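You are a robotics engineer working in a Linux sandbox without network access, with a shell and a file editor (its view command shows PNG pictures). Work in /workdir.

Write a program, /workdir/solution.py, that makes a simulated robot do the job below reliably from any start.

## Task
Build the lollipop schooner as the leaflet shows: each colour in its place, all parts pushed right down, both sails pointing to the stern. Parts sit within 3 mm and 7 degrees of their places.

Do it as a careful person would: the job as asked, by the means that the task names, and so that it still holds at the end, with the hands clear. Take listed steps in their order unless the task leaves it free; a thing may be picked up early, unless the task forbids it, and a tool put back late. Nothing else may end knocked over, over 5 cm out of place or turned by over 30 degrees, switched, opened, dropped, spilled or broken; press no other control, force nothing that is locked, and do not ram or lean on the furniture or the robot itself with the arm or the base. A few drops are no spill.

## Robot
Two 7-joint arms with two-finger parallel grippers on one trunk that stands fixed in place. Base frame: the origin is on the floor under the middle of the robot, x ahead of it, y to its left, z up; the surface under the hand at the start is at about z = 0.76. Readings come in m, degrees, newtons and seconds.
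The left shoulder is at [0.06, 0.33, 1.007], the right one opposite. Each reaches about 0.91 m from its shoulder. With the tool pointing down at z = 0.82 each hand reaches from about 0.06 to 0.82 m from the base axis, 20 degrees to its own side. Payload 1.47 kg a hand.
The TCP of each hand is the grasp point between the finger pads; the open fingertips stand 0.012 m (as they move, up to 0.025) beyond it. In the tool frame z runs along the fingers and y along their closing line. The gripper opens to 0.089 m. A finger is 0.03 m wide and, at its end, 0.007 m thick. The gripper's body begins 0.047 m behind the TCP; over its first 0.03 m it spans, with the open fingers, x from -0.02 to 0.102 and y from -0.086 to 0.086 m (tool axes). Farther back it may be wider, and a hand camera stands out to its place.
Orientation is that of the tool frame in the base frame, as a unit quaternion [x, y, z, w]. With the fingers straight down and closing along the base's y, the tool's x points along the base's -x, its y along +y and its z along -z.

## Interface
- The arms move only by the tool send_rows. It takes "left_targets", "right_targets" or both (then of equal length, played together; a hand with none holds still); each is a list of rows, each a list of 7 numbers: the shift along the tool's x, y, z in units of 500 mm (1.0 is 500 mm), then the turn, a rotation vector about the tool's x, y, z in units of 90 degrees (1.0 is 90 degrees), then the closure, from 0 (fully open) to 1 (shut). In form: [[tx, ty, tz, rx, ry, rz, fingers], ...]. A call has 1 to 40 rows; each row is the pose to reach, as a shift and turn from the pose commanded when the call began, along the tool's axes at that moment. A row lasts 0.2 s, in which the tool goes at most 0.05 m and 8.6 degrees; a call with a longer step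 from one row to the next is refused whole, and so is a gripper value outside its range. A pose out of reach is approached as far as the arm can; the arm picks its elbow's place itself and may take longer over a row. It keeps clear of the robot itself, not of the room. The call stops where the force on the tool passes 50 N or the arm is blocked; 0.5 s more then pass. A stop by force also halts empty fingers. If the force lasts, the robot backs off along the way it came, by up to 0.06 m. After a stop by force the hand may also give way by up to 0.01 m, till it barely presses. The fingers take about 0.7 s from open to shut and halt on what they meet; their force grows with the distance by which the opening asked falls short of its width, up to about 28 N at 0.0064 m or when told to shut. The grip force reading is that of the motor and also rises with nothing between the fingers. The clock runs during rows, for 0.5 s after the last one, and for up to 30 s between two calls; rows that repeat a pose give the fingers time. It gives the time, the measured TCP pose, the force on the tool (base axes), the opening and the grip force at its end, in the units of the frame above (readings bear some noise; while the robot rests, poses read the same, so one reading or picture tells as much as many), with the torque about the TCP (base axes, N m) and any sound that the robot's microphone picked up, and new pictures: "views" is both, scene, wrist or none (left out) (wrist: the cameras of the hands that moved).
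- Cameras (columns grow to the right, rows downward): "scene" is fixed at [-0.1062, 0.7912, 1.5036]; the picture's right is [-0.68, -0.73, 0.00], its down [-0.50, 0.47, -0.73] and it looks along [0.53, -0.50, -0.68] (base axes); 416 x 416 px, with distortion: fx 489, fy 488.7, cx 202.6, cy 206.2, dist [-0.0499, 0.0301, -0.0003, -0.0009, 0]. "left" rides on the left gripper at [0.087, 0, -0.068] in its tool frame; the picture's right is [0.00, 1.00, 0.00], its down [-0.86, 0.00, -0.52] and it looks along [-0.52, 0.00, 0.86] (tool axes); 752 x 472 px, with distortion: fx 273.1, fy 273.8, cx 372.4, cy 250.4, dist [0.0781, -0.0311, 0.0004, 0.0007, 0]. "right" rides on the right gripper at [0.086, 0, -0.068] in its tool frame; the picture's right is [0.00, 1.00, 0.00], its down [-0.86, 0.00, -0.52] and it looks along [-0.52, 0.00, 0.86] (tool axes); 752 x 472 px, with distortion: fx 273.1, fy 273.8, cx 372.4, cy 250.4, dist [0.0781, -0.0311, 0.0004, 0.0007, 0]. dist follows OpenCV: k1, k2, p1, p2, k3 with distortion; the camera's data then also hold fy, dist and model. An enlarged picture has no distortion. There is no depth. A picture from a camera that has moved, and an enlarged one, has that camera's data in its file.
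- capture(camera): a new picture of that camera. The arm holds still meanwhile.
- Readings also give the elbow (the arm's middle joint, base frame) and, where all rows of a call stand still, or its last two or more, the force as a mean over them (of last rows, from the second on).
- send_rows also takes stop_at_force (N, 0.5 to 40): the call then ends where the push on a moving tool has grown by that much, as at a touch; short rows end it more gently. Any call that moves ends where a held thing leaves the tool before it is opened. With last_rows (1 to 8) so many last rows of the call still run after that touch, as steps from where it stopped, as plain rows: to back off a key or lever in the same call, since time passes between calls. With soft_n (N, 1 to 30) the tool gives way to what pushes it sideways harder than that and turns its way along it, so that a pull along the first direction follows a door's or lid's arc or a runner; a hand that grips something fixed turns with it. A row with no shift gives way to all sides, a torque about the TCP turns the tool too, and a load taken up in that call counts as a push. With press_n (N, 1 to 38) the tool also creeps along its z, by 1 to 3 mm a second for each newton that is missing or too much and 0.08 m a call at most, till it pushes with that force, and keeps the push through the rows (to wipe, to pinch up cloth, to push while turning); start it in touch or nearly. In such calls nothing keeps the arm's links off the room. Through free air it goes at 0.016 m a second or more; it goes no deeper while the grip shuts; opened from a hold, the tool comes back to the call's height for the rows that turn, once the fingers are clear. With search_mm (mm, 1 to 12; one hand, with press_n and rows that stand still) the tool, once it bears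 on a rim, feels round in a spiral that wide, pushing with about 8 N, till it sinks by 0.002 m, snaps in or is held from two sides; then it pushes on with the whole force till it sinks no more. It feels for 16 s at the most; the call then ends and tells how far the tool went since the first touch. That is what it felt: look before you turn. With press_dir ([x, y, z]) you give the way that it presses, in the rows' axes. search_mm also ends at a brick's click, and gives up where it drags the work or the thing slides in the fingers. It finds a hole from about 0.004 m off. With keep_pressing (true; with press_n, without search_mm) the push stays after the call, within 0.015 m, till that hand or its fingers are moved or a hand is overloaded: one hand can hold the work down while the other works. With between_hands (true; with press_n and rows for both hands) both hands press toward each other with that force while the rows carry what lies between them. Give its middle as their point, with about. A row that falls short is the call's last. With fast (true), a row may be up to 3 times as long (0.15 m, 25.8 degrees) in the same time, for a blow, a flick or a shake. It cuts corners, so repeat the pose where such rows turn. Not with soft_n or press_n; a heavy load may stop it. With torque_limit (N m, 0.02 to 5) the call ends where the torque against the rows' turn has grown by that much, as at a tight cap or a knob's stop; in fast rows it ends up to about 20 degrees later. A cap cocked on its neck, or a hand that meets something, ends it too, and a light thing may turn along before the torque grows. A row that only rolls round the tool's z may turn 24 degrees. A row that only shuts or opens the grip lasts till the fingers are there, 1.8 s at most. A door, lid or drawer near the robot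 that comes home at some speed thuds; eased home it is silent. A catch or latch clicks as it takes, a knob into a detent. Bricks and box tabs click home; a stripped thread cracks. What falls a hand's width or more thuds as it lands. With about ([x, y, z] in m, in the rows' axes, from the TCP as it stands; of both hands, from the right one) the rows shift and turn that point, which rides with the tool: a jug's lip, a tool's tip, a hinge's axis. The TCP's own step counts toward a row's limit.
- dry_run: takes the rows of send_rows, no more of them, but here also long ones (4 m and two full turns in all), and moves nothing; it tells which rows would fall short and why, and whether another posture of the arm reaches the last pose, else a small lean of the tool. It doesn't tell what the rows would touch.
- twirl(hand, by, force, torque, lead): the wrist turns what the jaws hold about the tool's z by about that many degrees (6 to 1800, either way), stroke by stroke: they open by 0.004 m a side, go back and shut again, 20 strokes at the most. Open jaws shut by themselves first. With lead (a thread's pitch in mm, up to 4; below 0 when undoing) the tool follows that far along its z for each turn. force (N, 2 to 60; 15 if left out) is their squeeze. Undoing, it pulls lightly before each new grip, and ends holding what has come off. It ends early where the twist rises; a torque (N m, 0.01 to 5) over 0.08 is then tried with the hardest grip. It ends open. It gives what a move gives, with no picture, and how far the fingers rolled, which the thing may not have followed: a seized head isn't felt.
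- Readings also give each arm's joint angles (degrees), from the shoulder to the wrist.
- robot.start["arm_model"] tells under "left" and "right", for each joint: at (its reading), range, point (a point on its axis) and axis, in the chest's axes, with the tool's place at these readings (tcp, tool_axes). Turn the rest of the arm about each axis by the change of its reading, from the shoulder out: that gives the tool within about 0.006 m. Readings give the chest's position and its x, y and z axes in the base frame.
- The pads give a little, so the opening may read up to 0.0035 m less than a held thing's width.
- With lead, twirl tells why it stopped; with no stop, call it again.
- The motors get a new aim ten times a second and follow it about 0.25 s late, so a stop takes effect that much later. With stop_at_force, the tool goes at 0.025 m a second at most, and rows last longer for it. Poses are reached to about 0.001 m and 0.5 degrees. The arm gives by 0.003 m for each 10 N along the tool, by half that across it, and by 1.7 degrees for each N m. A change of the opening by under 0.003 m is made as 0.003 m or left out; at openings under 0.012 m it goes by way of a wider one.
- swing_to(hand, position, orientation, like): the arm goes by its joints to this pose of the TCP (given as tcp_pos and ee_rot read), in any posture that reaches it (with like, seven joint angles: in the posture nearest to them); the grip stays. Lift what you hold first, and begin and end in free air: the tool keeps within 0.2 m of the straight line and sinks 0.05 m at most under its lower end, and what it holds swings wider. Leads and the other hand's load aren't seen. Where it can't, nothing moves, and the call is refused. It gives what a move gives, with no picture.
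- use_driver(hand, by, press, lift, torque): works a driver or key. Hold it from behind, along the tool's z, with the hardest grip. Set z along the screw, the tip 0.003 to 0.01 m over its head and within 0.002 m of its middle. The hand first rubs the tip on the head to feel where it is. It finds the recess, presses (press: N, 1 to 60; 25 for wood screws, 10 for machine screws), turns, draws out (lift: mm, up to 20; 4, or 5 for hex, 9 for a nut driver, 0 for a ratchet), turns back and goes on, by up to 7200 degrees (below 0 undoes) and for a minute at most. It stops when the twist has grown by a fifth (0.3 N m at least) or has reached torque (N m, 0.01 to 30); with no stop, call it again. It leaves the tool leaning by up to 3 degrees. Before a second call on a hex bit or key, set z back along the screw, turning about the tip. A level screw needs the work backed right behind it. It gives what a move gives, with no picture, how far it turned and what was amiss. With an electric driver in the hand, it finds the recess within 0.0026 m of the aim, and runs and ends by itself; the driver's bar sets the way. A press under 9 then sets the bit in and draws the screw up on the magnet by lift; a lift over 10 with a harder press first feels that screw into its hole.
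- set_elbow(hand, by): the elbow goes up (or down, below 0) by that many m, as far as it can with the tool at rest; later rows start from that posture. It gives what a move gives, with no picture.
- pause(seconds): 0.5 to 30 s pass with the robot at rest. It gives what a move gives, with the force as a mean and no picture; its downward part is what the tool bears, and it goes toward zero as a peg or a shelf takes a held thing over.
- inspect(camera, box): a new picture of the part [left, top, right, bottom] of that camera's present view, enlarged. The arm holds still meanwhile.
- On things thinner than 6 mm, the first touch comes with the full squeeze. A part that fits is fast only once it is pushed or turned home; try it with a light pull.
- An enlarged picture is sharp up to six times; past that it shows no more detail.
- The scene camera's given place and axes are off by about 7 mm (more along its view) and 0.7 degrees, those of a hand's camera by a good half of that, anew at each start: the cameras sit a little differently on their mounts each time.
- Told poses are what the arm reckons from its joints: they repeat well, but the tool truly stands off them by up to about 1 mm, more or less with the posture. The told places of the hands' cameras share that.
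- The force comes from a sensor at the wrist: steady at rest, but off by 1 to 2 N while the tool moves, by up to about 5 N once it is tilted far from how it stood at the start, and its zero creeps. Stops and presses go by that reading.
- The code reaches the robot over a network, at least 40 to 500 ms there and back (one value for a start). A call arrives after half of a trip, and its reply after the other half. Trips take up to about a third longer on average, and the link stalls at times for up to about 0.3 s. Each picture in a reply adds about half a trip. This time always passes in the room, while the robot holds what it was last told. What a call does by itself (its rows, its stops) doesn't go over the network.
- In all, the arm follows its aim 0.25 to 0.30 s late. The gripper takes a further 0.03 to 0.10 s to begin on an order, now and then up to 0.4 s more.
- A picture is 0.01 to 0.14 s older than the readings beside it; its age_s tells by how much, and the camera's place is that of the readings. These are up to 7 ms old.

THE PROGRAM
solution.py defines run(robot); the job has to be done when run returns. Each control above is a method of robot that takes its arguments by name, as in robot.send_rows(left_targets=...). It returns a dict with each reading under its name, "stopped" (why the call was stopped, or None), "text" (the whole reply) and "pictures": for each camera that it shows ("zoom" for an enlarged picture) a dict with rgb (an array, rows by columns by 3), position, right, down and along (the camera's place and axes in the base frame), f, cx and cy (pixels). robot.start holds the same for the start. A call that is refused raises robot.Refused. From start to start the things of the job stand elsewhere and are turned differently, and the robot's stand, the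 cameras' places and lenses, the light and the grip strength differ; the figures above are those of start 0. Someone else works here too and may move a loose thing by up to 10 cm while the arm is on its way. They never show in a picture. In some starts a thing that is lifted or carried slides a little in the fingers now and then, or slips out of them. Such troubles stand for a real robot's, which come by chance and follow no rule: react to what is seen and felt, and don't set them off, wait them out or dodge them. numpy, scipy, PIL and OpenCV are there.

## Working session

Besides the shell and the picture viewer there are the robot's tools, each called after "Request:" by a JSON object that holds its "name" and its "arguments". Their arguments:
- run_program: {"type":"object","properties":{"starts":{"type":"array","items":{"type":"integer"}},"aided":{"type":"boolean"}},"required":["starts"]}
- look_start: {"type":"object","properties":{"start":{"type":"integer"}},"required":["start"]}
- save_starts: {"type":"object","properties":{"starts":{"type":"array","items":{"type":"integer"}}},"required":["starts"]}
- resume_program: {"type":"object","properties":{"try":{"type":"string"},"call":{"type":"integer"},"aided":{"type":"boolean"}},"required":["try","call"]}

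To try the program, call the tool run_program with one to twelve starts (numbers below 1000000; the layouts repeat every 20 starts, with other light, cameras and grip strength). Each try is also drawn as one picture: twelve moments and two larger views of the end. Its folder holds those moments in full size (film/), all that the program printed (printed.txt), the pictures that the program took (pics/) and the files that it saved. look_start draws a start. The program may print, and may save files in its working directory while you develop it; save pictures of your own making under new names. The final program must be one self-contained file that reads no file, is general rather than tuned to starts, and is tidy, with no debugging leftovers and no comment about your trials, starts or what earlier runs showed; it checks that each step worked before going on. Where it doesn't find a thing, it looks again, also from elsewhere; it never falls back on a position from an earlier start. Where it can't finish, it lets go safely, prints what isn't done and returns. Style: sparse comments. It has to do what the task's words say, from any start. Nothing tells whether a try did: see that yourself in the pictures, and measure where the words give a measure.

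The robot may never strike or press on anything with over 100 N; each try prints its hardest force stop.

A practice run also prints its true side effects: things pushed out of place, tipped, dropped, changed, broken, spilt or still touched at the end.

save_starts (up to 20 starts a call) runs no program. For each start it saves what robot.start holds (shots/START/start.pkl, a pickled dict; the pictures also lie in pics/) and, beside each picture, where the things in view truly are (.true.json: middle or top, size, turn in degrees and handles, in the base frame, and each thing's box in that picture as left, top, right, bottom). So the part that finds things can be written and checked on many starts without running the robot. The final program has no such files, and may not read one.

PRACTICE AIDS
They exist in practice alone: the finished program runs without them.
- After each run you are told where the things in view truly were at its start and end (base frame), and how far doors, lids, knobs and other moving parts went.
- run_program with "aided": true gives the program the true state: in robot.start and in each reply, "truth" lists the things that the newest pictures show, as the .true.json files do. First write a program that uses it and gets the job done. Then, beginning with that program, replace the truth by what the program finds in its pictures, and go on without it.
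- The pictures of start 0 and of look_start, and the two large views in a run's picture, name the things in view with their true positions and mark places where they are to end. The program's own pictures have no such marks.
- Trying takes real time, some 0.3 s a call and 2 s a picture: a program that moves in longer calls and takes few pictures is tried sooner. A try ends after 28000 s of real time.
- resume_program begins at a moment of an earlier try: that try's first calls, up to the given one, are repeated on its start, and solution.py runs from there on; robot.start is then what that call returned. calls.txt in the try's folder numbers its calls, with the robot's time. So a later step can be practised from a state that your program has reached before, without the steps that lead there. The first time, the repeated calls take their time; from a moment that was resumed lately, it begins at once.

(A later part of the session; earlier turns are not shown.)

View /workdir/runs/023_start22/film.png

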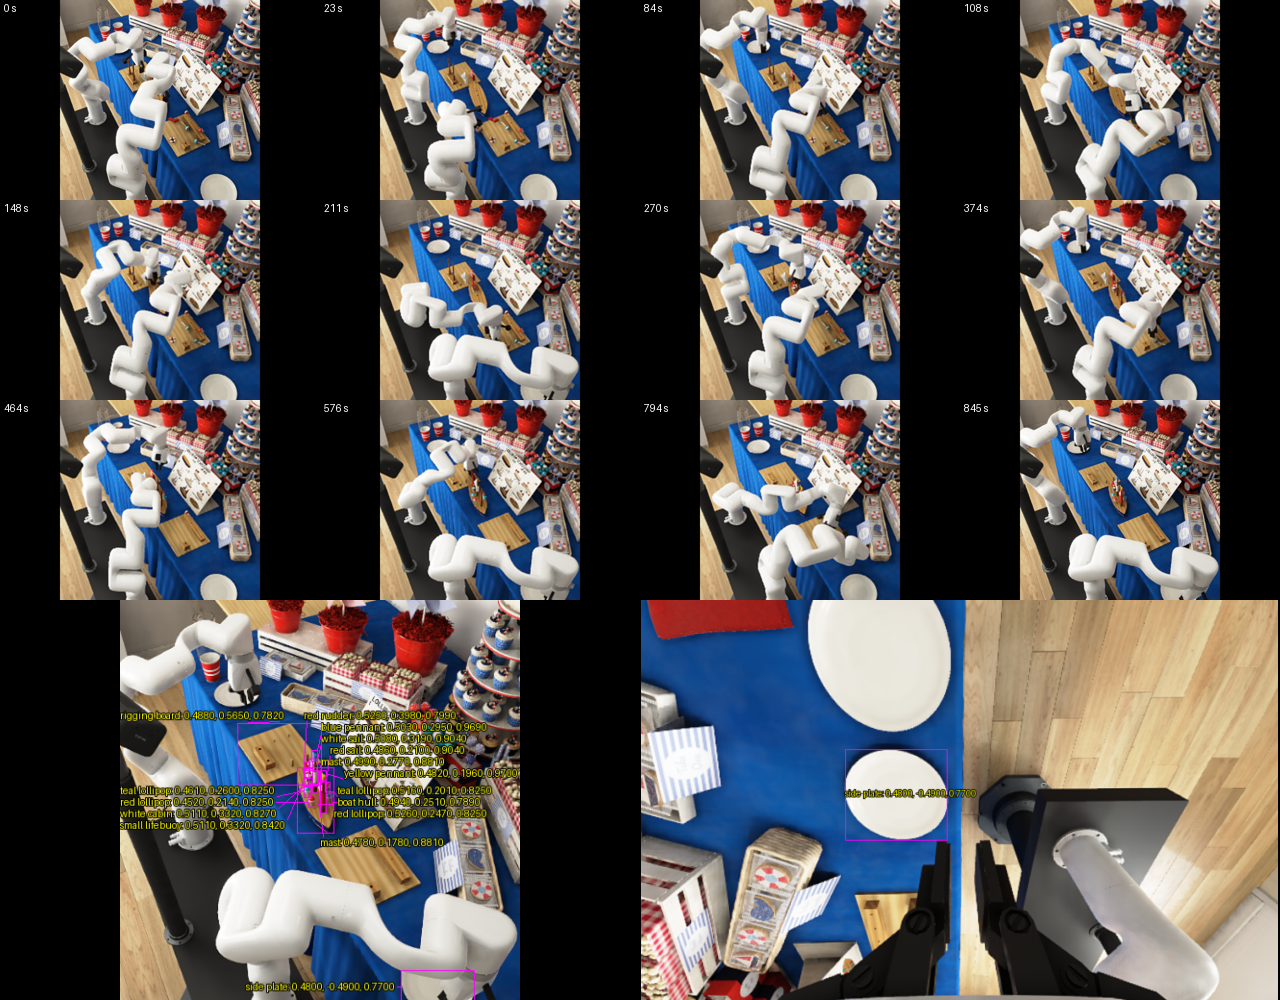

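```bash
cd /workdir; ls; wc -l src/*.py; cat build.sh; cat lg.sh
```

```text
__pycache__
bb.sh
build.sh
data
dd.sh
dr.sh
lg.sh
ov.py
pics
pp.sh
runs
shots
solution.py
src
start0
v
   115 src/a_math.py
   100 src/b_kin.py
    21 src/blocked.py
   294 src/c_shapes.py
    12 src/cal.py
    11 src/close.py
    14 src/close0.py
   233 src/d_vision.py
    24 src/det.py
    35 src/dev0.py
    47 src/dev1.py
    27 src/dev2.py
    52 src/dev_collect.py
    48 src/dry.py
    53 src/e_room.py
   304 src/f_arm.py
    68 src/g_find.py
    37 src/gather.py
    33 src/gmm.py
   209 src/h_search.py
   299 src/i_plan.py
   591 src/j_job.py
    22 src/label.py
     7 src/lg.py
    29 src/meas.py
    23 src/mock.py
    21 src/plan0.py
    64 src/shapefit.py
    11 src/sheet.py
    17 src/st.py
     4 src/sub.py
    57 src/tools.py
    16 src/why.py
   103 src/zdev.py
  3001 total
#!/bin/bash
# build.sh [extra files]: solution.py from src/[a-y]_*.py
cd /workdir; cat src/[a-y]_*.py "$@" > solution.py; python3 -m py_compile solution.py
# lg.sh RUN [grep -v pattern]: short log
grep -v 'survey\|fit[0-9]* search\|> see_load\|< see_load\|> close_on\|> let_go\|> park\|< pick\|> lower\|> plan' runs/*$1/log.txt | sed 's/stopped in row \([0-9]*\) ([a-z]* hand): the force on the tool changed.*/force row \1/; s/; the commanded pose.*//; s/ cpu [0-9]$//; s/  */ /g' | cut -c1-170
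```

```bash
cd /workdir; cat src/j_job.py
```

```text
# ---------------------------------------------------------------- the job

# Where a part goes in the hull's frame, over what stretch it is guided, and how far it may drop at the end (mm).
Place = collections.namedtuple('Place', 'name kind at travel slack mast', defaults=(0, None))
MAIN_MAST, FOREMAST = Place('main mast', 'mast', (0, 0, 0), 23), Place('foremast', 'mast', (102, 0, 0), 23)
STEPS = [
    [Place('rudder', 'rudder', (-110, 0, 0), 19, 4), Place('cabin', 'cabin', (-57.5, 0, 0), 9, 2)],
    [Place('lifebuoy', 'lifebuoy', (-57.5, 0, 32), 9)],
    [MAIN_MAST, FOREMAST],
    [Place('aft port lollipop', 'red lollipop', (22, 33, 41), 24),
     Place('fore port lollipop', 'teal lollipop', (70, 33, 41), 24),
     Place('aft starboard lollipop', 'teal lollipop', (22, -33, 41), 24),
     Place('fore starboard lollipop', 'red lollipop', (70, -33, 41), 24)],
    [Place('mainsail', 'white sail', (0, 0, 45.5), 120, 0, MAIN_MAST), Place('foresail', 'red sail', (102, 0, 45.5), 120, 0, FOREMAST)],
    [Place('main pennant', 'blue pennant', (0, 0, 150), 15, 0, MAIN_MAST),
     Place('fore pennant', 'yellow pennant', (102, 0, 150), 15, 0, FOREMAST)]]
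PLACES = [place for step in STEPS for place in step]
NARROW, LIFT, MARGINS = 0.014, 0.055, (2 * MM, 1.1 * MM)
LEVEL = spread([3, 3, 0.7], [0.1, 0.1, 1.5])


def hover_height(place):
    return (max(place.travel, 28 if place.kind == 'rudder' else 0) + 18) * MM


def whereabouts(thing, margin=0.012):
    return round_about(apply(thing.T, thing.shape.corners[::7]), margin)


def plain(thing):
    """Whether the last fit found the thing's edges; those of the white sail vanish before white paper."""
    return thing.support > (0.38 if thing.kind == 'white sail' else 0.5) and thing.lines > 15


class Astray(Trouble):
    pass


class Scene:
    """Keeps track of where the things are."""

    def __init__(self, robot):
        self.room = Room()
        self.arms = left, right = [Arm(robot, side, self.room) for side in ('left', 'right')]
        left.other, right.other = right, left
        self.hull, self.boards, self.mounted, self.missing = None, [], {}, []
        self.tries = collections.Counter()

    def loose(self):
        taken = [self.hull, *self.boards, *self.mounted.values(), *(arm.load for arm in self.arms)]
        return [t for t in self.room.things if t not in taken]

    def lose(self, part):
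        self.room.things.remove(part)
        self.mounted = {place: t for place, t in self.mounted.items() if t is not part}
        self.missing.append(part)
        for arm in self.arms:
            if arm.load is part:
                arm.hold(None)

    def refit(self, priors, views, ranges, **options):
        """Fits the things; what is mounted moves with the hull."""
        before = self.hull.T
        if self.hull in priors:
            self.hull.T = pose([*before[:2, 3], self.room.table + DECK * MM]) @ turn(Z, heading(before[:, 0]))
        fit(priors, views, self.room.things, ranges, **options)
        for thing in self.mounted.values():
            if thing not in priors:
                thing.T = self.hull.T @ inv(before) @ thing.T

    def overview(self, aside=0):
        for arm, y in zip(self.arms, (0.42, -0.08)):
            T = frame([0.39 + aside / 2, y + aside, self.room.table + 0.4], -Z, Y)
            q = arm.posture(T, self.room.things, near=arm.q)[0]
            if q is not None:
                arm.travel(q)
        return [arm.picture() for arm in self.arms]

    def outline_of(self, kind, views, height, taken):
        T, score = match_outline(views, kind, self.room.table + height * MM, self.room.front, taken)
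        if score < 0.35:
            raise Trouble(f'the {kind} is not to be seen')
        return T

    def views_of(self, centre, radius, bearing=0):
        """Pictures of a place from all sides."""
        points = centre + radius * np.array(box((-0.7, 0, 0.7), (-0.7, 0, 0.7), (0,)))
        arms = sorted((arm for arm in self.arms if not arm.load), key=lambda arm: norm(arm.chain.shoulder - centre))
        distances, views = np.array([1, 1.17, 1.4]) * (0.13 + radius), []
        for arm in arms:
            if not arm.other.load:
                arm.make_room([frame(centre + [0, dy, 0.2], -Z, Y) for dy in (-0.12, 0.12)])
            arm.open(NARROW)
            for way in (level(bearing + a, rise) for a, rise in ((72, 52), (0, 66), (288, 52), (180, 55))):
                if arm.look_at(points, distances, lambda w: (angle(w, way) / 20) ** 2, [t for t in self.room.things if t.kind in SHAPES]):
                    views.append(arm.picture(round_about(centre, radius) if radius < 0.1 else None))
            if len(views) > 2:
                break
        return views

    def survey(self, aside):
        room = self.room
        room.things = []
        for arm in self.arms:
            arm.open(NARROW)
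            arm.line(shifted(arm.T, Z * (room.table + 0.38 - arm.T[2, 3])), step=0.045)
        views = self.overview(aside)
        room.front, self.boards = front_edge(views, room.table), []
        for _ in range(2):
            T = self.outline_of('lollipop board', views, 9, self.boards)
            self.boards.append(Thing('lollipop board', T @ turn(Z, 180 * (T[0, 0] < 0))))
        self.boards = [Thing(kind, t.T) for kind, t in zip(('lollipop board', 'rigging board'), sorted(self.boards, key=lambda t: t.T[1, 3]))]
        room.front = max(room.front, min(apply(t.T, t.shape.corners)[:, 0].min() for t in self.boards) - 0.04)
        self.hull = Thing('hull', self.outline_of('hull', views, DECK, self.boards))
        room.things = fixtures = [self.hull] + self.boards
        fit({t: spread([8, 8, 0.2], [0.05, 0.05, 2]) for t in fixtures}, views, [], (16, 10, 6, 4))
        for arm in self.arms:
            balance_colours(arm, views, fixtures)
        map_clutter(room, views)
        room.things = fixtures + [Thing('unknown', t.T, Shape([Piece(box((-130, 130), (-145, 145), (0, top)), ANY)], 30))
                                  for t, top in zip(self.boards, (100, 195))]
        close = [self.views_of(t.T[:3, 3] + 0.03 * Z, 0.165) for t in self.boards]
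        views += close[0] + close[1]
        deck = apply(self.hull.T, MM * np.array(box((-124, 25, 174), (-50, 50), (1,))))
        for arm, bearing in zip(self.arms, (120, 240)):
            if arm.look_at(deck, (0.27, 0.33, 0.4), lambda w: (angle(w, level(bearing, 55)) / 25) ** 2, fixtures):
                views.append(arm.picture(deck))
        room.things = list(fixtures)
        fit({t: spread([5, 5, 0.2], [0.05, 0.05, 1]) for t in fixtures}, views, [], (14, 9, 5, 3, 2, 1.5),
            {arm: spread(5, 0.4) for arm in self.arms})
        for arm in self.arms:
            balance_colours(arm, views, fixtures)
        map_clutter(room, views)
        self.missing = [Thing(place.kind, self.boards[place.kind.split()[-1] in ('mast', 'sail', 'pennant')].T) for place in PLACES]
        for board, pictures in zip(self.boards, close):
            self.search(pictures, board.T[:3, 3], 0.25, [t for t in self.missing if t.T is board.T])

    def search(self, views, centre, radius, wanted):
        found = Search(self.room, views, centre, radius, self.room.things).find([t.kind for t in wanted], wanted)
        for thing in found:
            self.missing.remove(min((t for t in self.missing if t.kind == thing.kind), key=lambda t: norm(t.middle - thing.middle)))
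            self.room.things.append(thing)
        if found:
            fit({t: spread(2, 6) for t in found}, views, self.room.things, (3, 2, 1.5))

    def look_over(self, centre, radius, bearing=0):
        """Brings the knowledge of a place up to date and looks there for what is missing."""
        views = self.views_of(centre, radius, bearing)
        if len(views) < 2:
            return
        for fixture in [self.hull] + self.boards:
            if fixture.distance(centre[None], 0.3)[0] < radius:
                self.refit({fixture: LEVEL}, views, (8, 4, 2), steady=True)
                if fixture.support < 0.4 and fixture.lines > 100:
                    return self.find_again(fixture)
        for thing in self.loose():
            if norm((thing.middle - centre)[:2]) < radius + 0.03:
                fit({thing: spread(1.5, 4)}, views, self.room.things, (3, 2, 1.5), steady=True)
                if thing.support < 0.55 and thing.lines > 40:
                    self.lose(thing)
        self.search(views, centre, radius + 0.03, list(self.missing))

    def find_again(self, fixture):
        """Finds the hull or a board after it has been moved."""
        views, before = self.overview(RNG.uniform(-0.05, 0.05)), fixture.T
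        others = [t for t in [self.hull] + self.boards if t is not fixture]
        T = self.outline_of(fixture.kind, views, (before[2, 3] - self.room.table) / MM, others)
        fixture.T = min(T, T @ turn(Z, 180 * (fixture is not self.hull)), key=lambda T: gap(T, before)[1])
        fit({fixture: spread([8, 8, 0.2], [0.05, 0.05, 2])}, views, others, (16, 10, 6, 4, 2))
        riders = self.mounted.values() if fixture is self.hull else [
            t for t in self.loose() if fixture.shape.distance(apply(inv(before), t.middle[None]) * [1, 1, 0], 1)[0] == 0]
        for thing in riders:
            thing.T = fixture.T @ inv(before) @ thing.T

    def locate(self, part):
        """Looks for a missing part where it was last known to be, and then all along the table."""
        last = np.r_[max(part.middle[0], self.room.front + 0.06), part.middle[1], self.room.table + 0.025]
        sweep = [np.array([self.room.front + 0.17, y, last[2]]) for y in np.arange(-0.45, 0.8, 0.24)]
        places = [(last, 0.125, 0), (last, 0.17, 40)] + [(p, 0.18, 20) for p in sorted(sweep, key=lambda p: norm(p - last))]
        for place in places:
            if part in self.missing:
                self.look_over(*place)
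        if part in self.missing:
            raise Trouble(f'the {part.kind} is nowhere to be seen')

    def goal(self, place):
        """Where the part belongs, going by the mast as it stands if it sits on one."""
        if place.mast in self.mounted:
            mast = self.mounted[place.mast].T
            return frame(apply(mast, place.at[2] * MM * Z), mast[:3, 2], self.hull.T[:3, 1])
        return self.hull.T @ pose(np.array(place.at) * MM)

    def error(self, place, part):
        """How far the part is above and beside its place, and by how many degrees it is turned and leans."""
        goal = self.goal(place)
        like, foot = nearest_like(part.kind, goal, part.T), -41 * MM * Z * ('lollipop' in part.kind)
        offset, D = (apply(part.T, foot) - apply(goal, foot)) @ goal[:3, :3], inv(like) @ part.T
        return offset[2], norm(offset[:2]), abs(np.degrees(rotvec(D[:3, :3])[2])), angle(D[:3, 2], Z)

    def sits(self, place, part, leeway=1.0):
        return np.less(self.error(place, part), leeway * np.array([2.6 * MM, 3 * MM, 3.5, 7])).all()

    def guided(self, place, part):
        """Whether the part is on its pin or in its hole, however far."""
        high, aside, _, lean = self.error(place, part)
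        return high < (place.travel - 2) * MM and aside < 6 * MM and lean < 12

    def covered(self, place):
        return any(p.at[:2] == place.at[:2] and p.at[2] > place.at[2] for p in self.mounted)

    def base_priors(self, place):
        mast = self.mounted.get(place.mast)
        if mast:
            return {mast: spread([1.2, 1.2, 0.7], 2, lever=mast.T[:3, 3] - 0.012 * Z - mast.middle)}
        return {self.hull: LEVEL}

    def watch(self, arm, points, subjects, later=(), unlike=None):
        """Pictures of the points from the arm as it stands and, across its line of sight, from the other one."""
        own = unit(arm.camera().eye - points.mean(0))

        def penalty(way):
            return 4 * (way @ own) ** 2 + 5 * (way[2] - 0.55) ** 2 + (0 if unlike is None else 5 * (angle(way, unlike) < 35))

        hiders, arms = [t for t in self.room.things if t not in subjects], [arm]
        arm.other.open(NARROW)
        if arm.other.look_at(points, (0.17, 0.22, 0.3), penalty, hiders, arm.bodies([arm.T, *later])):
            arms.append(arm.other)
        return [a.picture(round_about(points, 0.022)) for a in arms]


class Builder(Scene):
    def grip_prior(self, arm, slip=1):
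        return spread([2.5 * slip, 0.7, 2.5 * slip], [2.5, 5 * slip, 2.5], arm.T, apply(arm.T, 0.014 * Z) - arm.load.middle)

    def see_load(self, arm, views, priors=None):
        """Finds the held part in the views, also if it has slid in the fingers."""
        part = arm.load
        self.refit({part: self.grip_prior(arm), **(priors or {})}, views, (7, 4, 2.5, 1.5))
        if part.support < 0.6:
            held, pivot = arm.T @ arm.grip, apply(arm.T, 0.014 * Z)
            slides = RNG.normal(size=(3000, 6)) * [0.009, 0.001, 0.009, 0.06, 0.45, 0.06] * RNG.random((3000, 1)) ** 0.5
            poses = np.array([about(pivot, pose(R=arm.T[:3, :3]) @ twist(s) @ pose(R=arm.T[:3, :3].T)) @ held for s in slides])
            others = [t for t in self.room.things if t is not part]
            slid = Search(self.room, views, pivot, part.shape.radius + 0.04, others, aloft=True).best(part.kind, poses)
            if slid.support > part.support + 0.05:
                part.T = slid.T
                self.refit({part: self.grip_prior(arm), **(priors or {})}, views, (3, 2, 1.5))
        if not plain(part):
            arm.carry()
        return plain(part)

    def place_site(self, place, part, arms, pinches, margin=2 * MM):
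        return Site(arms, part, self.goal(place), pinches, hover_height(place), place.slack * MM, margin)

    def pick_site(self, part, margin):
        guides = [p for p in PLACES if p.kind == part.kind and self.guided(p, part)]
        return Site(self.arms, part, part.T, pinches_of(part.kind), max([LIFT, *map(hover_height, guides)]), None, margin)

    def plan(self, part, place, margin):
        """A cost, a site and a choice for taking the part so that the same hand can mount it, or else pass it on."""
        pinches = pinches_of(part.kind)
        source, target = self.pick_site(part, margin), self.place_site(place, part, self.arms, pinches)
        direct = next((c for c in choose(pinches, [source, target])[:40] if reachable(c, [source, target])), None)
        options = [(direct.cost, source, direct)] if direct else []
        if not direct or direct.cost > 5.5:
            for giver in varied(choose(pinches, [source], 300))[:16]:
                if len(options) < 5 and reachable(giver, [source]):
                    for taker, _ in handovers(target, giver.arm, part, inv(part.T) @ giver.poses[0], giver.width):
                        options.append((giver.cost + taker.cost + 3, source, giver))
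                        break
        return min(options, key=lambda o: o[0], default=None)

    def close_on(self, arm, part, T, width):
        """Goes in along the fingers and grips."""
        before = arm.width
< truncated lines 278-296 >
...e it was')
        return part.T @ inv(before)

    def grip(self, part, site, choice):
        arm, T = choice.arm, choice.poses[0]
        arm.dismiss_other()
        arm.open(choice.width + site.gape)
        arm.travel(site.approach(arm, T, arm.q)[0])
        arm.make_room([T, shifted(T, site.lift * Z)])
        seen = self.look_again(arm, part) @ T
        if not self.close_on(arm, part, shifted(seen, Z * max(0, T[2, 3] - seen[2, 3] - 0.5 * MM)), choice.width):
            self.lose(part)
            raise Trouble(f'no hold on the {part.kind}')
        return arm

    def pick(self, part, site, choice):
        arm = self.grip(part, site, choice)
        if arm.line(shifted(arm.T, site.lift * Z), step=0.005, stop_at_force=12) or not arm.grasps(choice.width):
            self.let_go(arm)
            self.lose(part)
            raise Trouble(f'the {part.kind} did not come along')
        return arm

    def pass_on(self, giver, place):
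        """Hands the part to the other arm, in a pinch that serves to mount it."""
        part, taker = giver.load, giver.other
        target = self.place_site(place, part, [taker], pinches_of(part.kind))
        for _ in range(4):
            choice, postures = next(handovers(target, giver, part, inv(giver.grip), giver.pinch), (None, None))
            if not choice:
                continue
            taker.open(choice.width + GAPE)
            giver.travel(postures[0])
            if not taker.reach(postures[1]):
                continue
            before = part.T
            if not self.see_load(giver, [arm.picture(whereabouts(part)) for arm in (taker, giver)]):
                raise Trouble(f'the {part.kind} is not to be seen in the hand')
            T = nearest_like(part.kind, part.T, before) @ choice.poses[1]
            giver.hold(part)
            if handover_room(T[None], choice.width, giver.T, giver.pinch)[0] > 1.5 * MM and self.close_on(taker, part, T, choice.width):
                self.let_go(giver)
                return taker
        raise Trouble(f'the {part.kind} cannot be passed to the other hand')

    def insert(self, arm, place, site):
        """Lines the part up with its place by sight and lowers it by feel. Gives False if it has to be held otherwise."""
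        part, unlike, blind, shifts, misses = arm.load, None, 0, 0, 0
        while misses < 4:
            goal, priors = nearest_like(part.kind, self.goal(place), part.T), self.base_priors(place)
            T, mouth = goal @ inv(arm.grip), apply(self.goal(place), mouth_of(place))
            later = [T, backed(T, STANDOFF)]
            arm.make_room(later)
            views = self.watch(arm, np.vstack([mouth, apply(part.T, key_points(part.kind))]), [part, *priors], later, unlike)
            unlike = None
            if self.see_load(arm, views, priors):
                arm.hold(part)
            if not all(map(plain, [part, *priors])):
                unlike, blind = unit(views[-1].eye - mouth), blind + 1
                if blind > 1 and plain(part):
                    raise Astray(f'the place of the {place.name} is not to be seen')
                if blind > 2 or not arm.grasps(arm.pinch):
                    raise Trouble(f'the {part.kind} is not to be seen in the hand')
                continue
            T, up = nearest_like(part.kind, self.goal(place), part.T) @ inv(arm.grip), self.goal(place)[:3, 2]
            short = max(0, self.hull.T[2, 3] + 1.2 * MM - apply(T, fingertips(arm.pinch))[:, 2].min())
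            if short > (place.slack + 3) * MM or clearance(arm.hand().shape, shifted(T, up * short)[None], site.things)[0] < 0.3 * MM:
                arm.line(shifted(arm.T, 0.015 * Z))
                return False
            near = shifted(T, up * (place.travel + 5) * MM)
            if shifts < 3 and np.greater(gap(arm.T, near), (4 * MM, 2.5)).any():
                level_with = shifted(near, up * max(0, (arm.T - near)[:3, 3] @ up))
                arm.line(level_with, near, step=0.006, stop_at_force=4)
                shifts += 1
                continue
            if self.lower(arm, place, shifted(T, up * short), short, [near]):
                return True
            arm.line(shifted(arm.T, up * ((near - arm.T)[:3, 3] @ up)), step=0.004)
            unlike, shifts, misses = unit(views[-1].eye - mouth) if misses % 2 else None, 1, misses + 1
        raise Trouble(f'the {place.name} does not go on')

    def lower(self, arm, place, T, short=0, via=()):
        """Pushes the part down its guide till the tool is at T, `short` of home; says whether it got there."""
        def left():
            return (arm.T - T)[:3, 3] @ up

        gentle, up = arm.pinch == BALL, self.goal(place)[:3, 2]
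        arm.line(*via, shifted(T, -2 * MM * up), step=0.004, stop_at_force=3 if gentle else 4)
        entered = left() + short < (place.travel - 4) * MM
        if not entered and not gentle and left() + short < (place.travel + 3) * MM:
            arm.rows([arm.T] * 3, press_n=8, search_mm=4, press_dir=(-up @ arm.T[:3, :3]).tolist())
            entered = True
        if entered and left() > 1 * MM:
            arm.line(shifted(arm.T, -up * (left() + 2 * MM)), step=0.003, stop_at_force=5 if gentle else 9, soft_n=3)
        return left() < 2.5 * MM and arm.grasps(arm.pinch)

    def let_go(self, arm, gape=GAPE):
        arm.hold(None)
        arm.open(max(arm.pinch, arm.width) + gape)
        arm.line(backed(arm.T, STANDOFF), step=0.01)

    def verify(self, arm, place):
        """Measures how the part sits; unless it is home, it counts as loose again."""
        part, unlike = self.mounted[place], None
        for _ in range(2):
            part.T = nearest_like(part.kind, self.goal(place), part.T)
            priors = self.base_priors(place)
            views = self.watch(arm, apply(part.T, key_points(part.kind, True)), [part, *priors], unlike=unlike)
            self.refit({part: spread([1.5, 1.5, 4], [3, 3, 8]), **priors}, views, (6, 3.5, 2, 1.5))
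            if plain(part) and self.sits(place, part):
                return
            unlike = unit(views[-1].eye - part.middle)
        del self.mounted[place]
        if not plain(part):
            self.lose(part)
        raise Trouble(f'the {place.name} does not sit right')

    def mount(self, part, place, source, choice):
        arm = self.pick(part, source, choice)
        for _ in range(5):
            site = self.place_site(place, part, [arm], pinch_of(arm), 1 * MM)
            q = site.handy(arm)
            if q is None:
                arm = self.pass_on(arm, place)
                continue
            arm.travel(q)
            try:
                done = self.insert(arm, place, site)
            except Astray:
                self.find_again(self.hull)
                continue
            if done:
                self.mounted[place] = part
                self.let_go(arm, site.widest(arm))
                return self.verify(arm, place)
        raise Trouble(f'no way to hold the {part.kind} for its place')

    def adjust(self, part, place):
        """Turns and pushes home a part that is on its guide already; says whether there was a way to take it."""
        site = Site(self.arms, part, part.T, pinches_of(part.kind), 0, None, 1.5 * MM)
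        way_home = nearest_like(part.kind, self.goal(place), part.T) @ inv(part.T)
        for choice in choose(site.pinches, [site], 100):
            T = way_home @ choice.poses[0]
            if clearance(hand_shape(choice.width + site.gape), T[None], site.things)[0] > MM and reachable(choice, [site]):
                arm = self.grip(part, site, choice)
                self.lower(arm, place, nearest_like(part.kind, self.goal(place), part.T) @ inv(arm.grip))
                self.mounted[place] = part
                self.let_go(arm, site.gape)
                self.verify(arm, place)
                return True
        return False

    def set_down(self, arm):
        """Lays the load on a free spot, as flat as the grip allows, or else on whatever is below."""
        part, depth = arm.load, arm.T[2, 3] - self.room.table
        rests, fingers = np.array(Model(part.kind).rests), arm.grip[2, :3]
        for T in (T for lean in (0, 0.4, 1, 3) for T in resting_places(self.room, part, unit(rests + lean * fingers))[:25]):
            q = Site([arm], part, T, pinch_of(arm), LIFT, 0.012).handy(arm)
            if q is not None and arm.reach(q):
                depth = LIFT + 4 * MM
                break
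        arm.line(shifted(arm.T, -depth * Z), step=0.005, stop_at_force=3)
        self.let_go(arm)
        self.lose(part)

    def drag(self, part):
        """Slides the part into the open under the shut fingertips; says whether there was a way."""
        for arm, q, T, shift in ways_to_drag(self.arms, part):
            arm.dismiss_other()
            arm.open(3 * MM)
            arm.travel(q)
            arm.make_room([T, shifted(T, shift)])
            T = shifted(T, (self.look_again(arm, part) @ T - T)[:3, 3])
            if arm.line(shifted(T, 0.045 * Z), shifted(T, -4 * MM * Z), step=0.004, stop_at_force=2.5):
                arm.line(shifted(arm.T, shift), step=0.002, press_n=3, press_dir=(-Z @ arm.T[:3, :3]).tolist())
            arm.line(shifted(arm.T, 0.05 * Z), step=0.01)
            self.lose(part)
            return True
        return False

    def free(self, part):
        """Moves a part that cannot be taken as it lies, or a neighbour that hems it in."""
        neighbours = [t for t in self.loose() if t is not part and clearance(part.shape, part.T[None], [t], 0.03)[0] < 0.025]
        for thing in sorted([part] + neighbours, key=lambda t: self.tries[t.kind]):
            self.tries[thing.kind] += 1
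            for margin in MARGINS:
                site = self.pick_site(thing, margin)
                for choice in choose(site.pinches, [site])[:30]:
                    if reachable(choice, [site]):
                        return self.set_down(self.pick(thing, site, choice))
            if self.drag(thing):
                return None
        raise Trouble(f'the {part.kind} cannot be taken')

    def do_next(self, places):
        for part in [t for t in self.missing if t.kind in [p.kind for p in places]]:
            self.locate(part)
        pairs = [(part, place) for place in places for part in self.loose() if part.kind == place.kind]
        for part, place in pairs:
            if self.guided(place, part):
                self.tries[place] += 1
                if not self.sits(place, part) and self.tries[place] < 3 and self.adjust(part, place):
                    return None
                if self.sits(place, part, 1.5) or self.covered(place):
                    self.mounted[place] = part
                    return None
        for margin in MARGINS:
            for place in places:
                plans = [(plan, part) for part, p in pairs if p is place and (plan := self.plan(part, place, margin))]
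                if plans:
                    (_, source, choice), part = min(plans, key=lambda o: o[0][0])
                    self.tries[place] = 0
                    return self.mount(part, place, source, choice)
        return self.free(pairs[RNG.integers(len(pairs))][0])

    def check_all(self):
        """Looks the boat over; what does not sit right counts as loose again."""
        views = self.views_of(apply(self.hull.T, [0, 0, 0.06]), 0.14)
        self.refit({self.hull: LEVEL}, views, (8, 4, 2))
        if not plain(self.hull):
            self.find_again(self.hull)
            raise Trouble('the boat is not where it was')
        doubtful = []
        for place, part in self.mounted.items():
            fit({part: spread(2, [3, 3, 8])}, views, self.room.things, (4, 2.5, 1.5), steady=True)
            hidden = self.covered(place) and not place.mast
            if not (hidden or self.tries[place] > 2 or (plain(part) and self.sits(place, part))):
                doubtful.append(place)
        for place in doubtful:
            self.verify(self.look_closer(self.mounted[place]), place)

    def look_closer(self, part):
        points, hiders = apply(part.T, key_points(part.kind, True)), [t for t in self.room.things if t is not part]
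        for arm in sorted(self.arms, key=lambda arm: norm(arm.chain.shoulder - part.middle)):
            if arm.look_at(points, (0.17, 0.22, 0.3), lambda way: 5 * (way[2] - 0.55) ** 2, hiders):
                break
        return arm

    def recover(self):
        """Frees the hands after something went wrong."""
        for arm in self.arms:
            arm.line(shifted(arm.T, 0.02 * Z), step=0.005, stop_at_force=8)
            if arm.load and not arm.grasps(arm.pinch):
                self.lose(arm.load)
        for arm in self.arms:
            if arm.load:
                self.set_down(arm)

    def work(self):
        """Does the next thing that is due; says whether all is done."""
        if any(arm.load for arm in self.arms):
            self.recover()
        for step in STEPS:
            if places := [place for place in step if place not in self.mounted]:
                self.do_next(places)
                return False
        self.check_all()
        return True

    def attempt(self, action, *arguments):
        try:
            return action(*arguments)
        except (Trouble, self.arms[0].robot.Refused) as trouble:
            print(f'Trouble: {trouble}.')
            self.tries['trouble'] += 1
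            return False

    def build(self):
        if any(self.attempt(self.survey, aside) is None for aside in (0, 0.07, -0.07)):
            for _ in range(70):
                if self.tries['trouble'] > 30 or self.attempt(self.work):
                    break
        if any(arm.load for arm in self.arms):
            self.attempt(self.recover)
        for arm in self.arms:
            self.attempt(arm.park)
        undone = [place.name for place in PLACES if place not in self.mounted or not self.sits(place, self.mounted[place], 1.5)]
        print('Not done: ' + ', '.join(undone) + '.' if undone else 'The schooner is built.')


def key_points(kind, mounted=False):
    """Points of a part that a picture has to show."""
    points = {'rudder': [(0, 0, 0), (0, 0, 14), (-30, 0, -30), (10, 0, 8)], 'cabin': box((-24, 24), (-18, 18), (4,)) + [(0, 0, 33)],
              'lifebuoy': box((-14, 14), (-14, 14), (2,)), 'mast': [(0, 0, z) for z in ((3, 45, 100, 160) if mounted else (-20, 0, 25, 50))],
              'lollipop': [(0, 0, z) for z in ((-38, -22, 0, 10) if mounted else (-64, -52, 0))],
              'sail': [(0, 0, 0), (0, 0, 25), (0, 0, 50), (-55, 0, 10)], 'pennant': [(0, 0, -8), (0, 0, 2), (0, 0, 19), (-36, 0, 11)]}
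    return np.array(points[kind.split()[-1]]) * MM


def mouth_of(place):
    """Where, in the seated part's frame, it first meets its guide."""
    return np.array([0, 0, {'lollipop': -39, 'mast': 2, 'rudder': 2}.get(place.kind.split()[-1], place.travel + 2)]) * MM


def run(robot):
    Builder(robot).build()
```

```bash
cd /workdir; sed -n 272,300p src/j_job.py; cat src/f_arm.py
```

```text
                        break
        return min(options, key=lambda o: o[0], default=None)

    def close_on(self, arm, part, T, width):
        """Goes in along the fingers and grips."""
        before = arm.width
        stopped = arm.line(backed(T, STANDOFF - 0.01), T, step=0.005, stop_at_force=4)
        if stopped and gap(arm.T, T)[0] < 3 * MM:
            arm.line(backed(arm.T, 1.5 * MM))
        if not stopped or gap(arm.T, T)[0] < 5 * MM:
            if arm.shut(width):
                arm.hold(part)
                arm.pinch = width
                return True
            arm.open(max(before, arm.width + 4 * MM))
        arm.line(backed(T, STANDOFF), step=0.01)
        return False

    def look_again(self, arm, part):
        """Checks from close by that the part still lies as it did; gives the small correction."""
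        before = part.T
        fit({part: spread([1.2, 1.2, 0.6], 2.5)}, [arm.picture(whereabouts(part, 0.02))], self.room.things, (4, 2.5, 1.5))
        if part.lines > 15 and (not plain(part) or norm(part.middle - apply(before, part.shape.middle)) > 4 * MM):
            self.lose(part)
            raise Trouble(f'the {part.kind} is not where it was')
        return part.T @ inv(before)

    def grip(self, part, site, choice):
        arm, T = choice.arm, choice.poses[0]


# ---------------------------------------------------------------- arms

SPAN, BALL = 0.0888, 26 * MM
LINK_RADII = np.array([0.085, 0.08, 0.08, 0.09, 0.065, 0.06, 0.06, 0.06, 0.07, 0.055])
MARGIN = 0.012


class Arm:
    def __init__(self, robot, side, room):
        self.robot, self.side, self.room = robot, side, room
        start = robot.start
        self.chain = Chain(start['arm_model'][side], pose(start['chest position'], np.transpose(start['chest axes'])))
        self.other = self.load = self.grip = self.pinch = None
        self.berth = 3.2
        self.foot = Thing('stand', pose(self.chain.shoulder), Shape([Piece(rod(100, -300, 0, sides=12), ANY, True)], 60))
        self.realm = Thing('stand', self.foot.T, Shape([Piece(rod(120, -300, 330, sides=12), ANY, True)], 60))
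        self.read(start)
        self.closure = float(np.clip(1 - self.width / SPAN, 0, 1))
        self.lens = start['pictures'][side]
        self.told_mount = self.mount = inv(self.T) @ camera_pose(self.lens)
        self.balance = np.ones(3, np.float32)

    def read(self, reply, expected=None):
        told = pose(reply[self.side + '_tcp_pos'], Rotation.from_quat(reply[self.side + '_ee_rot']).as_matrix())
        as_expected = expected is not None and np.less(gap(told, expected), (1.5 * MM, 0.4)).all()
        self.T = expected if as_expected else told
        self.q = np.radians(reply[self.side + '_joint angles'])
        self.width = reply[self.side + '_gripper_width']
        self.force, self.squeeze = np.array(reply[self.side + '_ft_force']), reply[self.side + '_finger_force']
        self.carry()

    def carry(self):
        if self.load:
            self.load.T = self.T @ self.grip

    def hold(self, thing):
        self.load, self.grip = thing, thing and inv(self.T) @ thing.T

    # -------- what is in the way

    def links(self, points, axes):
        """Centres of the balls that cover the arm."""
        shoulder, upper, wrist = points[:, 1], points[:, 2], points[:, 5]
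        forearm = [wrist - d * axes[:, 4] for d in (0.32, 0.24, 0.16, 0.08)]
        return np.stack([shoulder, (shoulder + upper) / 2, upper, points[:, 3], *forearm, wrist, points[:, 6]], 1)

    def hand(self, T=None, width=None):
        width = self.width if width is None else width
        return Thing('hand', self.T if T is None else T, hand_shape(round(max(width, 0), 4)), self.berth)

    def body(self, q=None, width=None):
        T, points, axes = self.chain.forward(self.q if q is None else q)
        balls = [Thing('arm', pose(c), ball_shape(r), self.berth) for c, r in zip(self.links(points, axes)[0], LINK_RADII)]
        return balls + [self.hand(None if q is None else T[0], width)]

    def link_clearance(self, q, things):
        centres = self.links(*self.chain.forward(q)[1:])[:, 2:]
        gaps = [(t.distance(centres, 0.1 + 0.02 * t.berth) - LINK_RADII[2:]) / t.berth for t in things]
        return np.min([self.room.ground(centres) - LINK_RADII[2:], *gaps], (0, 2))

    def obstacles(self):
        return [t for t in self.room.things if t is not self.load] + self.other.body() + [self.foot, self.other.foot]

    def clearance(self, q, things):
        T = self.chain.forward(q)[0]
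        gaps = [self.room.clearance(self.hand().shape, T, things), self.link_clearance(q, things)]
        if self.load:
            gaps.append(self.room.clearance(self.load.shape, T @ self.grip, things))
        return np.min(gaps, 0)

    def posture(self, T, things, through=(), near=None):
        """A posture at T from which the poses `through` can be reached in straight lines, and its cost."""
        Q, cost = self.chain.postures(T)
        if near is not None:
            cost = cost + ((Q - near) ** 2) @ [0.12, 0.1, 0.12, 0.1, 0.12, 0.1, 0.03]
        order = np.argsort(cost)[:60]
        if len(order):
            order = order[self.link_clearance(Q[order], things) > MARGIN + 3 * MM][:24:2]
        if len(order):
            Q, cost = Q[order], cost[order]
            for target in through:
                ends, ok = self.chain.track(np.tile(target, (len(Q), 1, 1)), Q)
                ok &= self.link_clearance(ends, things) > MARGIN / 2
                cost = cost + np.where(ok, np.maximum(0, self.chain.strain(ends) - self.chain.strain(Q)), np.inf)
            if np.isfinite(cost.min()):
                return Q[cost.argmin()], cost.min()
        return None, np.inf

    def passable(self, a, b, things, over_table):
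        T = self.chain.forward(np.linspace(a, b, 9))[0]
        if over_table and T[:, 0, 3].min() < min(self.room.front + 0.04, T[0, 0, 3] - 0.01, T[-1, 0, 3] - 0.01):
            return False
        length = norm(np.diff(apply(T, [[0, 0, 0.12], [0.11, 0, -0.08], [0, 0, -0.25]]), axis=0), axis=2).max(1).sum()
        share = np.linspace(0, 1, int(length / 0.015) + 2)
        gaps = self.clearance(a + share[:, None] * (b - a), things)
        need = np.minimum(0.8 * gaps[0] + 0.15 * share * length, 0.8 * gaps[-1] + 0.15 * (1 - share) * length)
        return (gaps >= np.minimum(MARGIN, need)).all()

    def route(self, goal):
        """Postures that lead to the goal past everything; a load is kept over the table if it can be."""
        things = self.obstacles()
        if self.passable(self.q, goal, things, bool(self.load)):
            return [goal]
        for over_table in (bool(self.load), False):
            share = np.clip(RNG.uniform(-0.3, 1.3, (90, 1)), 0, 1)
            seeds = self.q + share * (goal - self.q) + RNG.normal(size=(90, 7)) * (0.08 + 1.2 * share * (1 - share))
            poses, ends = self.chain.forward(seeds)[0], self.chain.forward([self.q, goal])[0][:, :3, 3]
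            poses[:, :3, 3] += RNG.random((90, 1)) * (ends[0] + share * (ends[1] - ends[0]) - poses[:, :3, 3])
            lifts = RNG.uniform(0.03, 0.28, (90, 1)) * (Z + 0.35 * RNG.normal(size=(90, 3)))
            vias = self.chain.track(moved(poses, lifts), seeds)[0]
            vias = vias[np.isfinite(self.chain.strain(vias)) & (self.clearance(vias, things) > 1.3 * MARGIN)]
            nodes = np.vstack([self.q, goal, vias])
            marks = np.hstack([self.chain.forward(nodes)[0][:, :3, 3], 0.08 * nodes])
            lengths, known = norm(marks - marks[:, None], axis=2) ** 1.5 + 0.02, set()
            lengths[0, 1] = 0.01
            for _ in range(70):
                before, path = dijkstra(lengths, indices=0, return_predecessors=True)[1], [1]
                while path[0] > 0:
                    path.insert(0, before[path[0]])
                if path[0] < 0:
                    break
                for i, j in set(zip(path, path[1:])) - known:
                    if not self.passable(nodes[i], nodes[j], things, over_table):
                        lengths[i, j] = lengths[j, i] = np.inf
                        break
                    known.add((i, j))
                else:
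                    return nodes[path[1:]]
        return []

    # -------- moves

    def rows(self, poses, **options):
        """Sends the poses as rows; returns why the call was stopped, if it was."""
        steps = [inv(self.T) @ T for T in poses]
        rows = [[*(D[:3, 3] / 0.5).tolist(), *(rotvec(D[:3, :3]) * 2 / np.pi).tolist(), self.closure] for D in steps]
        reply = self.robot.send_rows(**{self.side + '_targets': rows}, **options)
        self.read(reply, None if reply['stopped'] or 'press_n' in options else poses[-1])
        return reply['stopped']

    def line(self, *stops, step=0.02, **options):
        poses = []
        for a, b in zip((self.T,) + stops, stops):
            shift, degrees = gap(a, b)
            count = int(max(shift / step, degrees / 6, degrees * 0.001 / step)) + 1
            poses += [blend(a, b, k / count) for k in range(1, count + 1)]
        poses.append(stops[-1])
        for k in range(0, len(poses), 40):
            stopped = self.rows(poses[k:k + 40], **options)
            if stopped:
                return stopped
        return None

    def open(self, width):
        closure = float(np.clip(1 - width / SPAN, 0, 1))
        change = abs(closure - self.closure) * SPAN
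        if 0.4 * MM < change < 3.2 * MM:
            self.open(width + 7 * MM)
        if change > 0.4 * MM:
            self.closure = closure
            if self.rows([self.T]):
                self.rows([self.T])

    def shut(self, width):
        """Grips something this wide: a lollipop's ball gently, all else firmly."""
        self.open(width - 2.8 * MM if width == BALL else 0)
        return self.grasps(width)

    def grasps(self, width):
        return max(width - 4 * MM, 0.2 * width) < self.width < width + 2.5 * MM and self.squeeze > 1

    def swing(self, q, splits=0):
        """Goes straight through joint space, in pieces that the robot takes no detour for; says whether it got there."""
        poses = self.chain.forward(np.linspace(self.q, q, 15))[0]
        T, track = poses[-1], poses[:, :3, 3]
        sag, bow = min(track[0, 2], track[-1, 2]) - track[:, 2].min(), norm(track - np.linspace(track[0], track[-1], 15), axis=1).max()
        if splits < 4 and (np.abs(q - self.q).max() > (1.0 if self.load else 2.2) or sag > 0.035 or bow > 0.15):
            return self.swing((self.q + q) / 2, splits + 1) and self.swing(q, splits + 1)
        try:
            reply = self.robot.swing_to(hand=self.side, position=T[:3, 3].tolist(), like=np.degrees(q).tolist(),
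                                        orientation=Rotation.from_matrix(T[:3, :3]).as_quat().tolist())
        except self.robot.Refused:
            if splits < 4:
                return self.swing((self.q + q) / 2, splits + 2) and self.swing(q, splits + 2)
            self.line(*poses[2::2], step=0.005, stop_at_force=8)
            return np.less(gap(self.T, T), (0.01, 3)).all() and np.abs(q - self.q).max() < 0.4
        self.read(reply)
        if reply['stopped']:
            raise Trouble(f'the {self.side} arm was stopped on its way')
        return True

    def reach(self, q):
        """Goes to the posture if there is a clear way. Where the robot balks, the other arm gets a wider berth."""
        path = self.route(q)
        if all(self.swing(via) for via in path):
            return len(path) > 0
        self.other.berth = min(self.other.berth + 0.4, 5)
        return False

    def travel(self, q):
        """Goes to the posture, with the other arm out of the way if need be."""
        ahead = self.body(q)
        if self.other.clearance([self.other.q], ahead)[0] > MARGIN and self.reach(q):
            return
        for via in (q, (self.q + q) / 2):
            ahead += self.body(via)
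            self.dismiss_other(ahead)
            if self.reach(q):
                return
        raise Trouble(f'no clear way for the {self.side} arm')

    def dismiss_other(self, keep_off=()):
        if not self.other.park(keep_off):
            self.park()
            self.other.park(keep_off)

    def bodies(self, poses):
        """The arm as it will stand at these tool poses, going there in straight lines."""
        Q = self.chain.track(np.array(poses), np.tile(self.q, (len(poses), 1)))[0]
        return [thing for q in Q for thing in self.body(q, self.width + 0.02)]

    def make_room(self, poses):
        ahead = self.bodies(poses)
        if self.other.clearance([self.other.q], ahead)[0] < MARGIN:
            self.other.park(ahead)

    def park(self, keep_off=()):
        """Goes to its own side, high over the table."""
        sign, things = np.sign(self.chain.shoulder[1]), self.obstacles() + list(keep_off)
        if sign * self.T[1, 3] > 0.48 and self.T[2, 3] > self.room.table + 0.35 and self.clearance([self.q], things)[0] > 1.5 * MARGIN:
            return True
        for places in (((0.36, 0.62, 0.36), (0.36, 0.5, 0.36)), ((0.25, 0.76, 0.4), (0.34, 0.62, 0.5), (0.36, 0.3, 0.46))):
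            poses = [frame([x, sign * y, self.room.table + z], -Z, level(a)) for x, y, z in places for a in range(0, 360, 60)]
            options = [self.posture(T, things, near=self.q) for T in poses]
            options = [o for o in options if o[0] is not None and self.clearance([o[0]], things)[0] > 1.3 * MARGIN]
            if any(self.reach(q) for q, _ in sorted(options, key=lambda o: o[1])[:3]):
                return True
        return False

    # -------- pictures

    def camera(self, T=None):
        T = self.T if T is None else T
        return Camera(self.lens, T @ self.mount, [self.hand(T)] + self.other.body())

    def picture(self, points=None):
        """The whole view, or the part of it that holds the points."""
        if points is None:
            picture = self.robot.capture(camera=self.side)['pictures'][self.side]
        else:
            size, local = self.camera().size, apply(inv(self.T @ self.mount), points)
            local = np.clip(local / np.maximum(local[:, 2:], 1e-3), -1.4, 1.4)
            uv = np.clip(cv2.projectPoints(local, 0 * Z, 0 * Z, *lens_of(self.lens))[0][:, 0], 0, size)
            half = size / 2 * np.clip(((np.ptp(uv, axis=0) + 12) / size).max(), 1 / 6, 1)
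            middle = np.clip((uv.min(0) + uv.max(0)) / 2, half, size - half)
            window = np.r_[middle - half, middle + half].astype(int).tolist()
            picture = self.robot.inspect(camera=self.side, box=window)['pictures']['zoom']
        self.T = camera_pose(picture) @ inv(self.told_mount)
        self.carry()
        return View(picture, self.T @ self.mount, [self.hand()] + self.other.body(), self)

    def viewpoints(self, target, distances, penalty):
        """Costs and tool poses for seeing the target, cheapest first; `penalty` rates directions from it to the camera."""
        options = []
        for rise, bearing in itertools.product((20, 32, 45, 58, 72), range(0, 360, 24)):
            way = level(bearing, rise)
            cost = penalty(way)
            for roll, aim in itertools.product(range(0, 360, 45), (-4, 18)) if cost < 6 else []:
                C = frame(target, -way, -Z) @ turn(Z, roll) @ turn(X, -aim) @ inv(self.mount)
                lean = (angle(C[:3, 2], -Z) / 60) ** 2
                for k, distance in enumerate(distances) if lean < 2 else []:
                    T = shifted(C, way * distance)
                    if 0.25 < norm(T[:3, 3] - 0.25 * T[:3, 2] - self.chain.shoulder) < 0.66:
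                        options.append((cost + 0.4 * k + lean + 2 * norm(T[:3, 3] - self.T[:3, 3]), T))
        return sorted(options, key=lambda o: o[0])

    def look_at(self, points, distances, penalty, hiders, keep_off=()):
        """Brings the camera to where it sees the points, if it can."""
        target, things = points.mean(0), self.obstacles() + list(keep_off)
        options = self.viewpoints(target, distances, penalty)

        def hidden(T):
            return 8 * (1 - self.camera(T).sees(points, hiders).mean())

        for _ in range(4):
            away, lowest, best = self.camera().eye - target, 12, None
            if 0.8 * min(distances) < norm(away) < 1.1 * max(distances) and self.clearance([self.q], things)[0] > MARGIN:
                lowest, best = min((lowest, best), (penalty(unit(away)) + hidden(self.T), self.q), key=lambda o: o[0])
            for k in range(0, len(options), 60):
                batch = [o for o in options[k:k + 60] if o[0] < lowest]
                if not batch or (k > 240 and lowest < 7):
                    break
                for (cost, T), room in zip(batch, self.room.clearance(self.hand().shape, np.array([T for _, T in batch]), things)):
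                    if room > 0.018 and len(self.chain.postures(T, 15)[0]) and (cost := cost + hidden(T)) < lowest:
                        q, strain = self.posture(T, things, near=self.q)
                        if cost + 0.5 * strain < lowest:
                            lowest, best = cost + 0.5 * strain, q
            if best is None or best is self.q or self.reach(best):
                return best is not None
            barred = self.chain.forward(best)[0][0]
            options = [o for o in options if norm((backed(o[1], 0.1) - backed(barred, 0.1))[:3, 3]) > 0.14]
        return False
```

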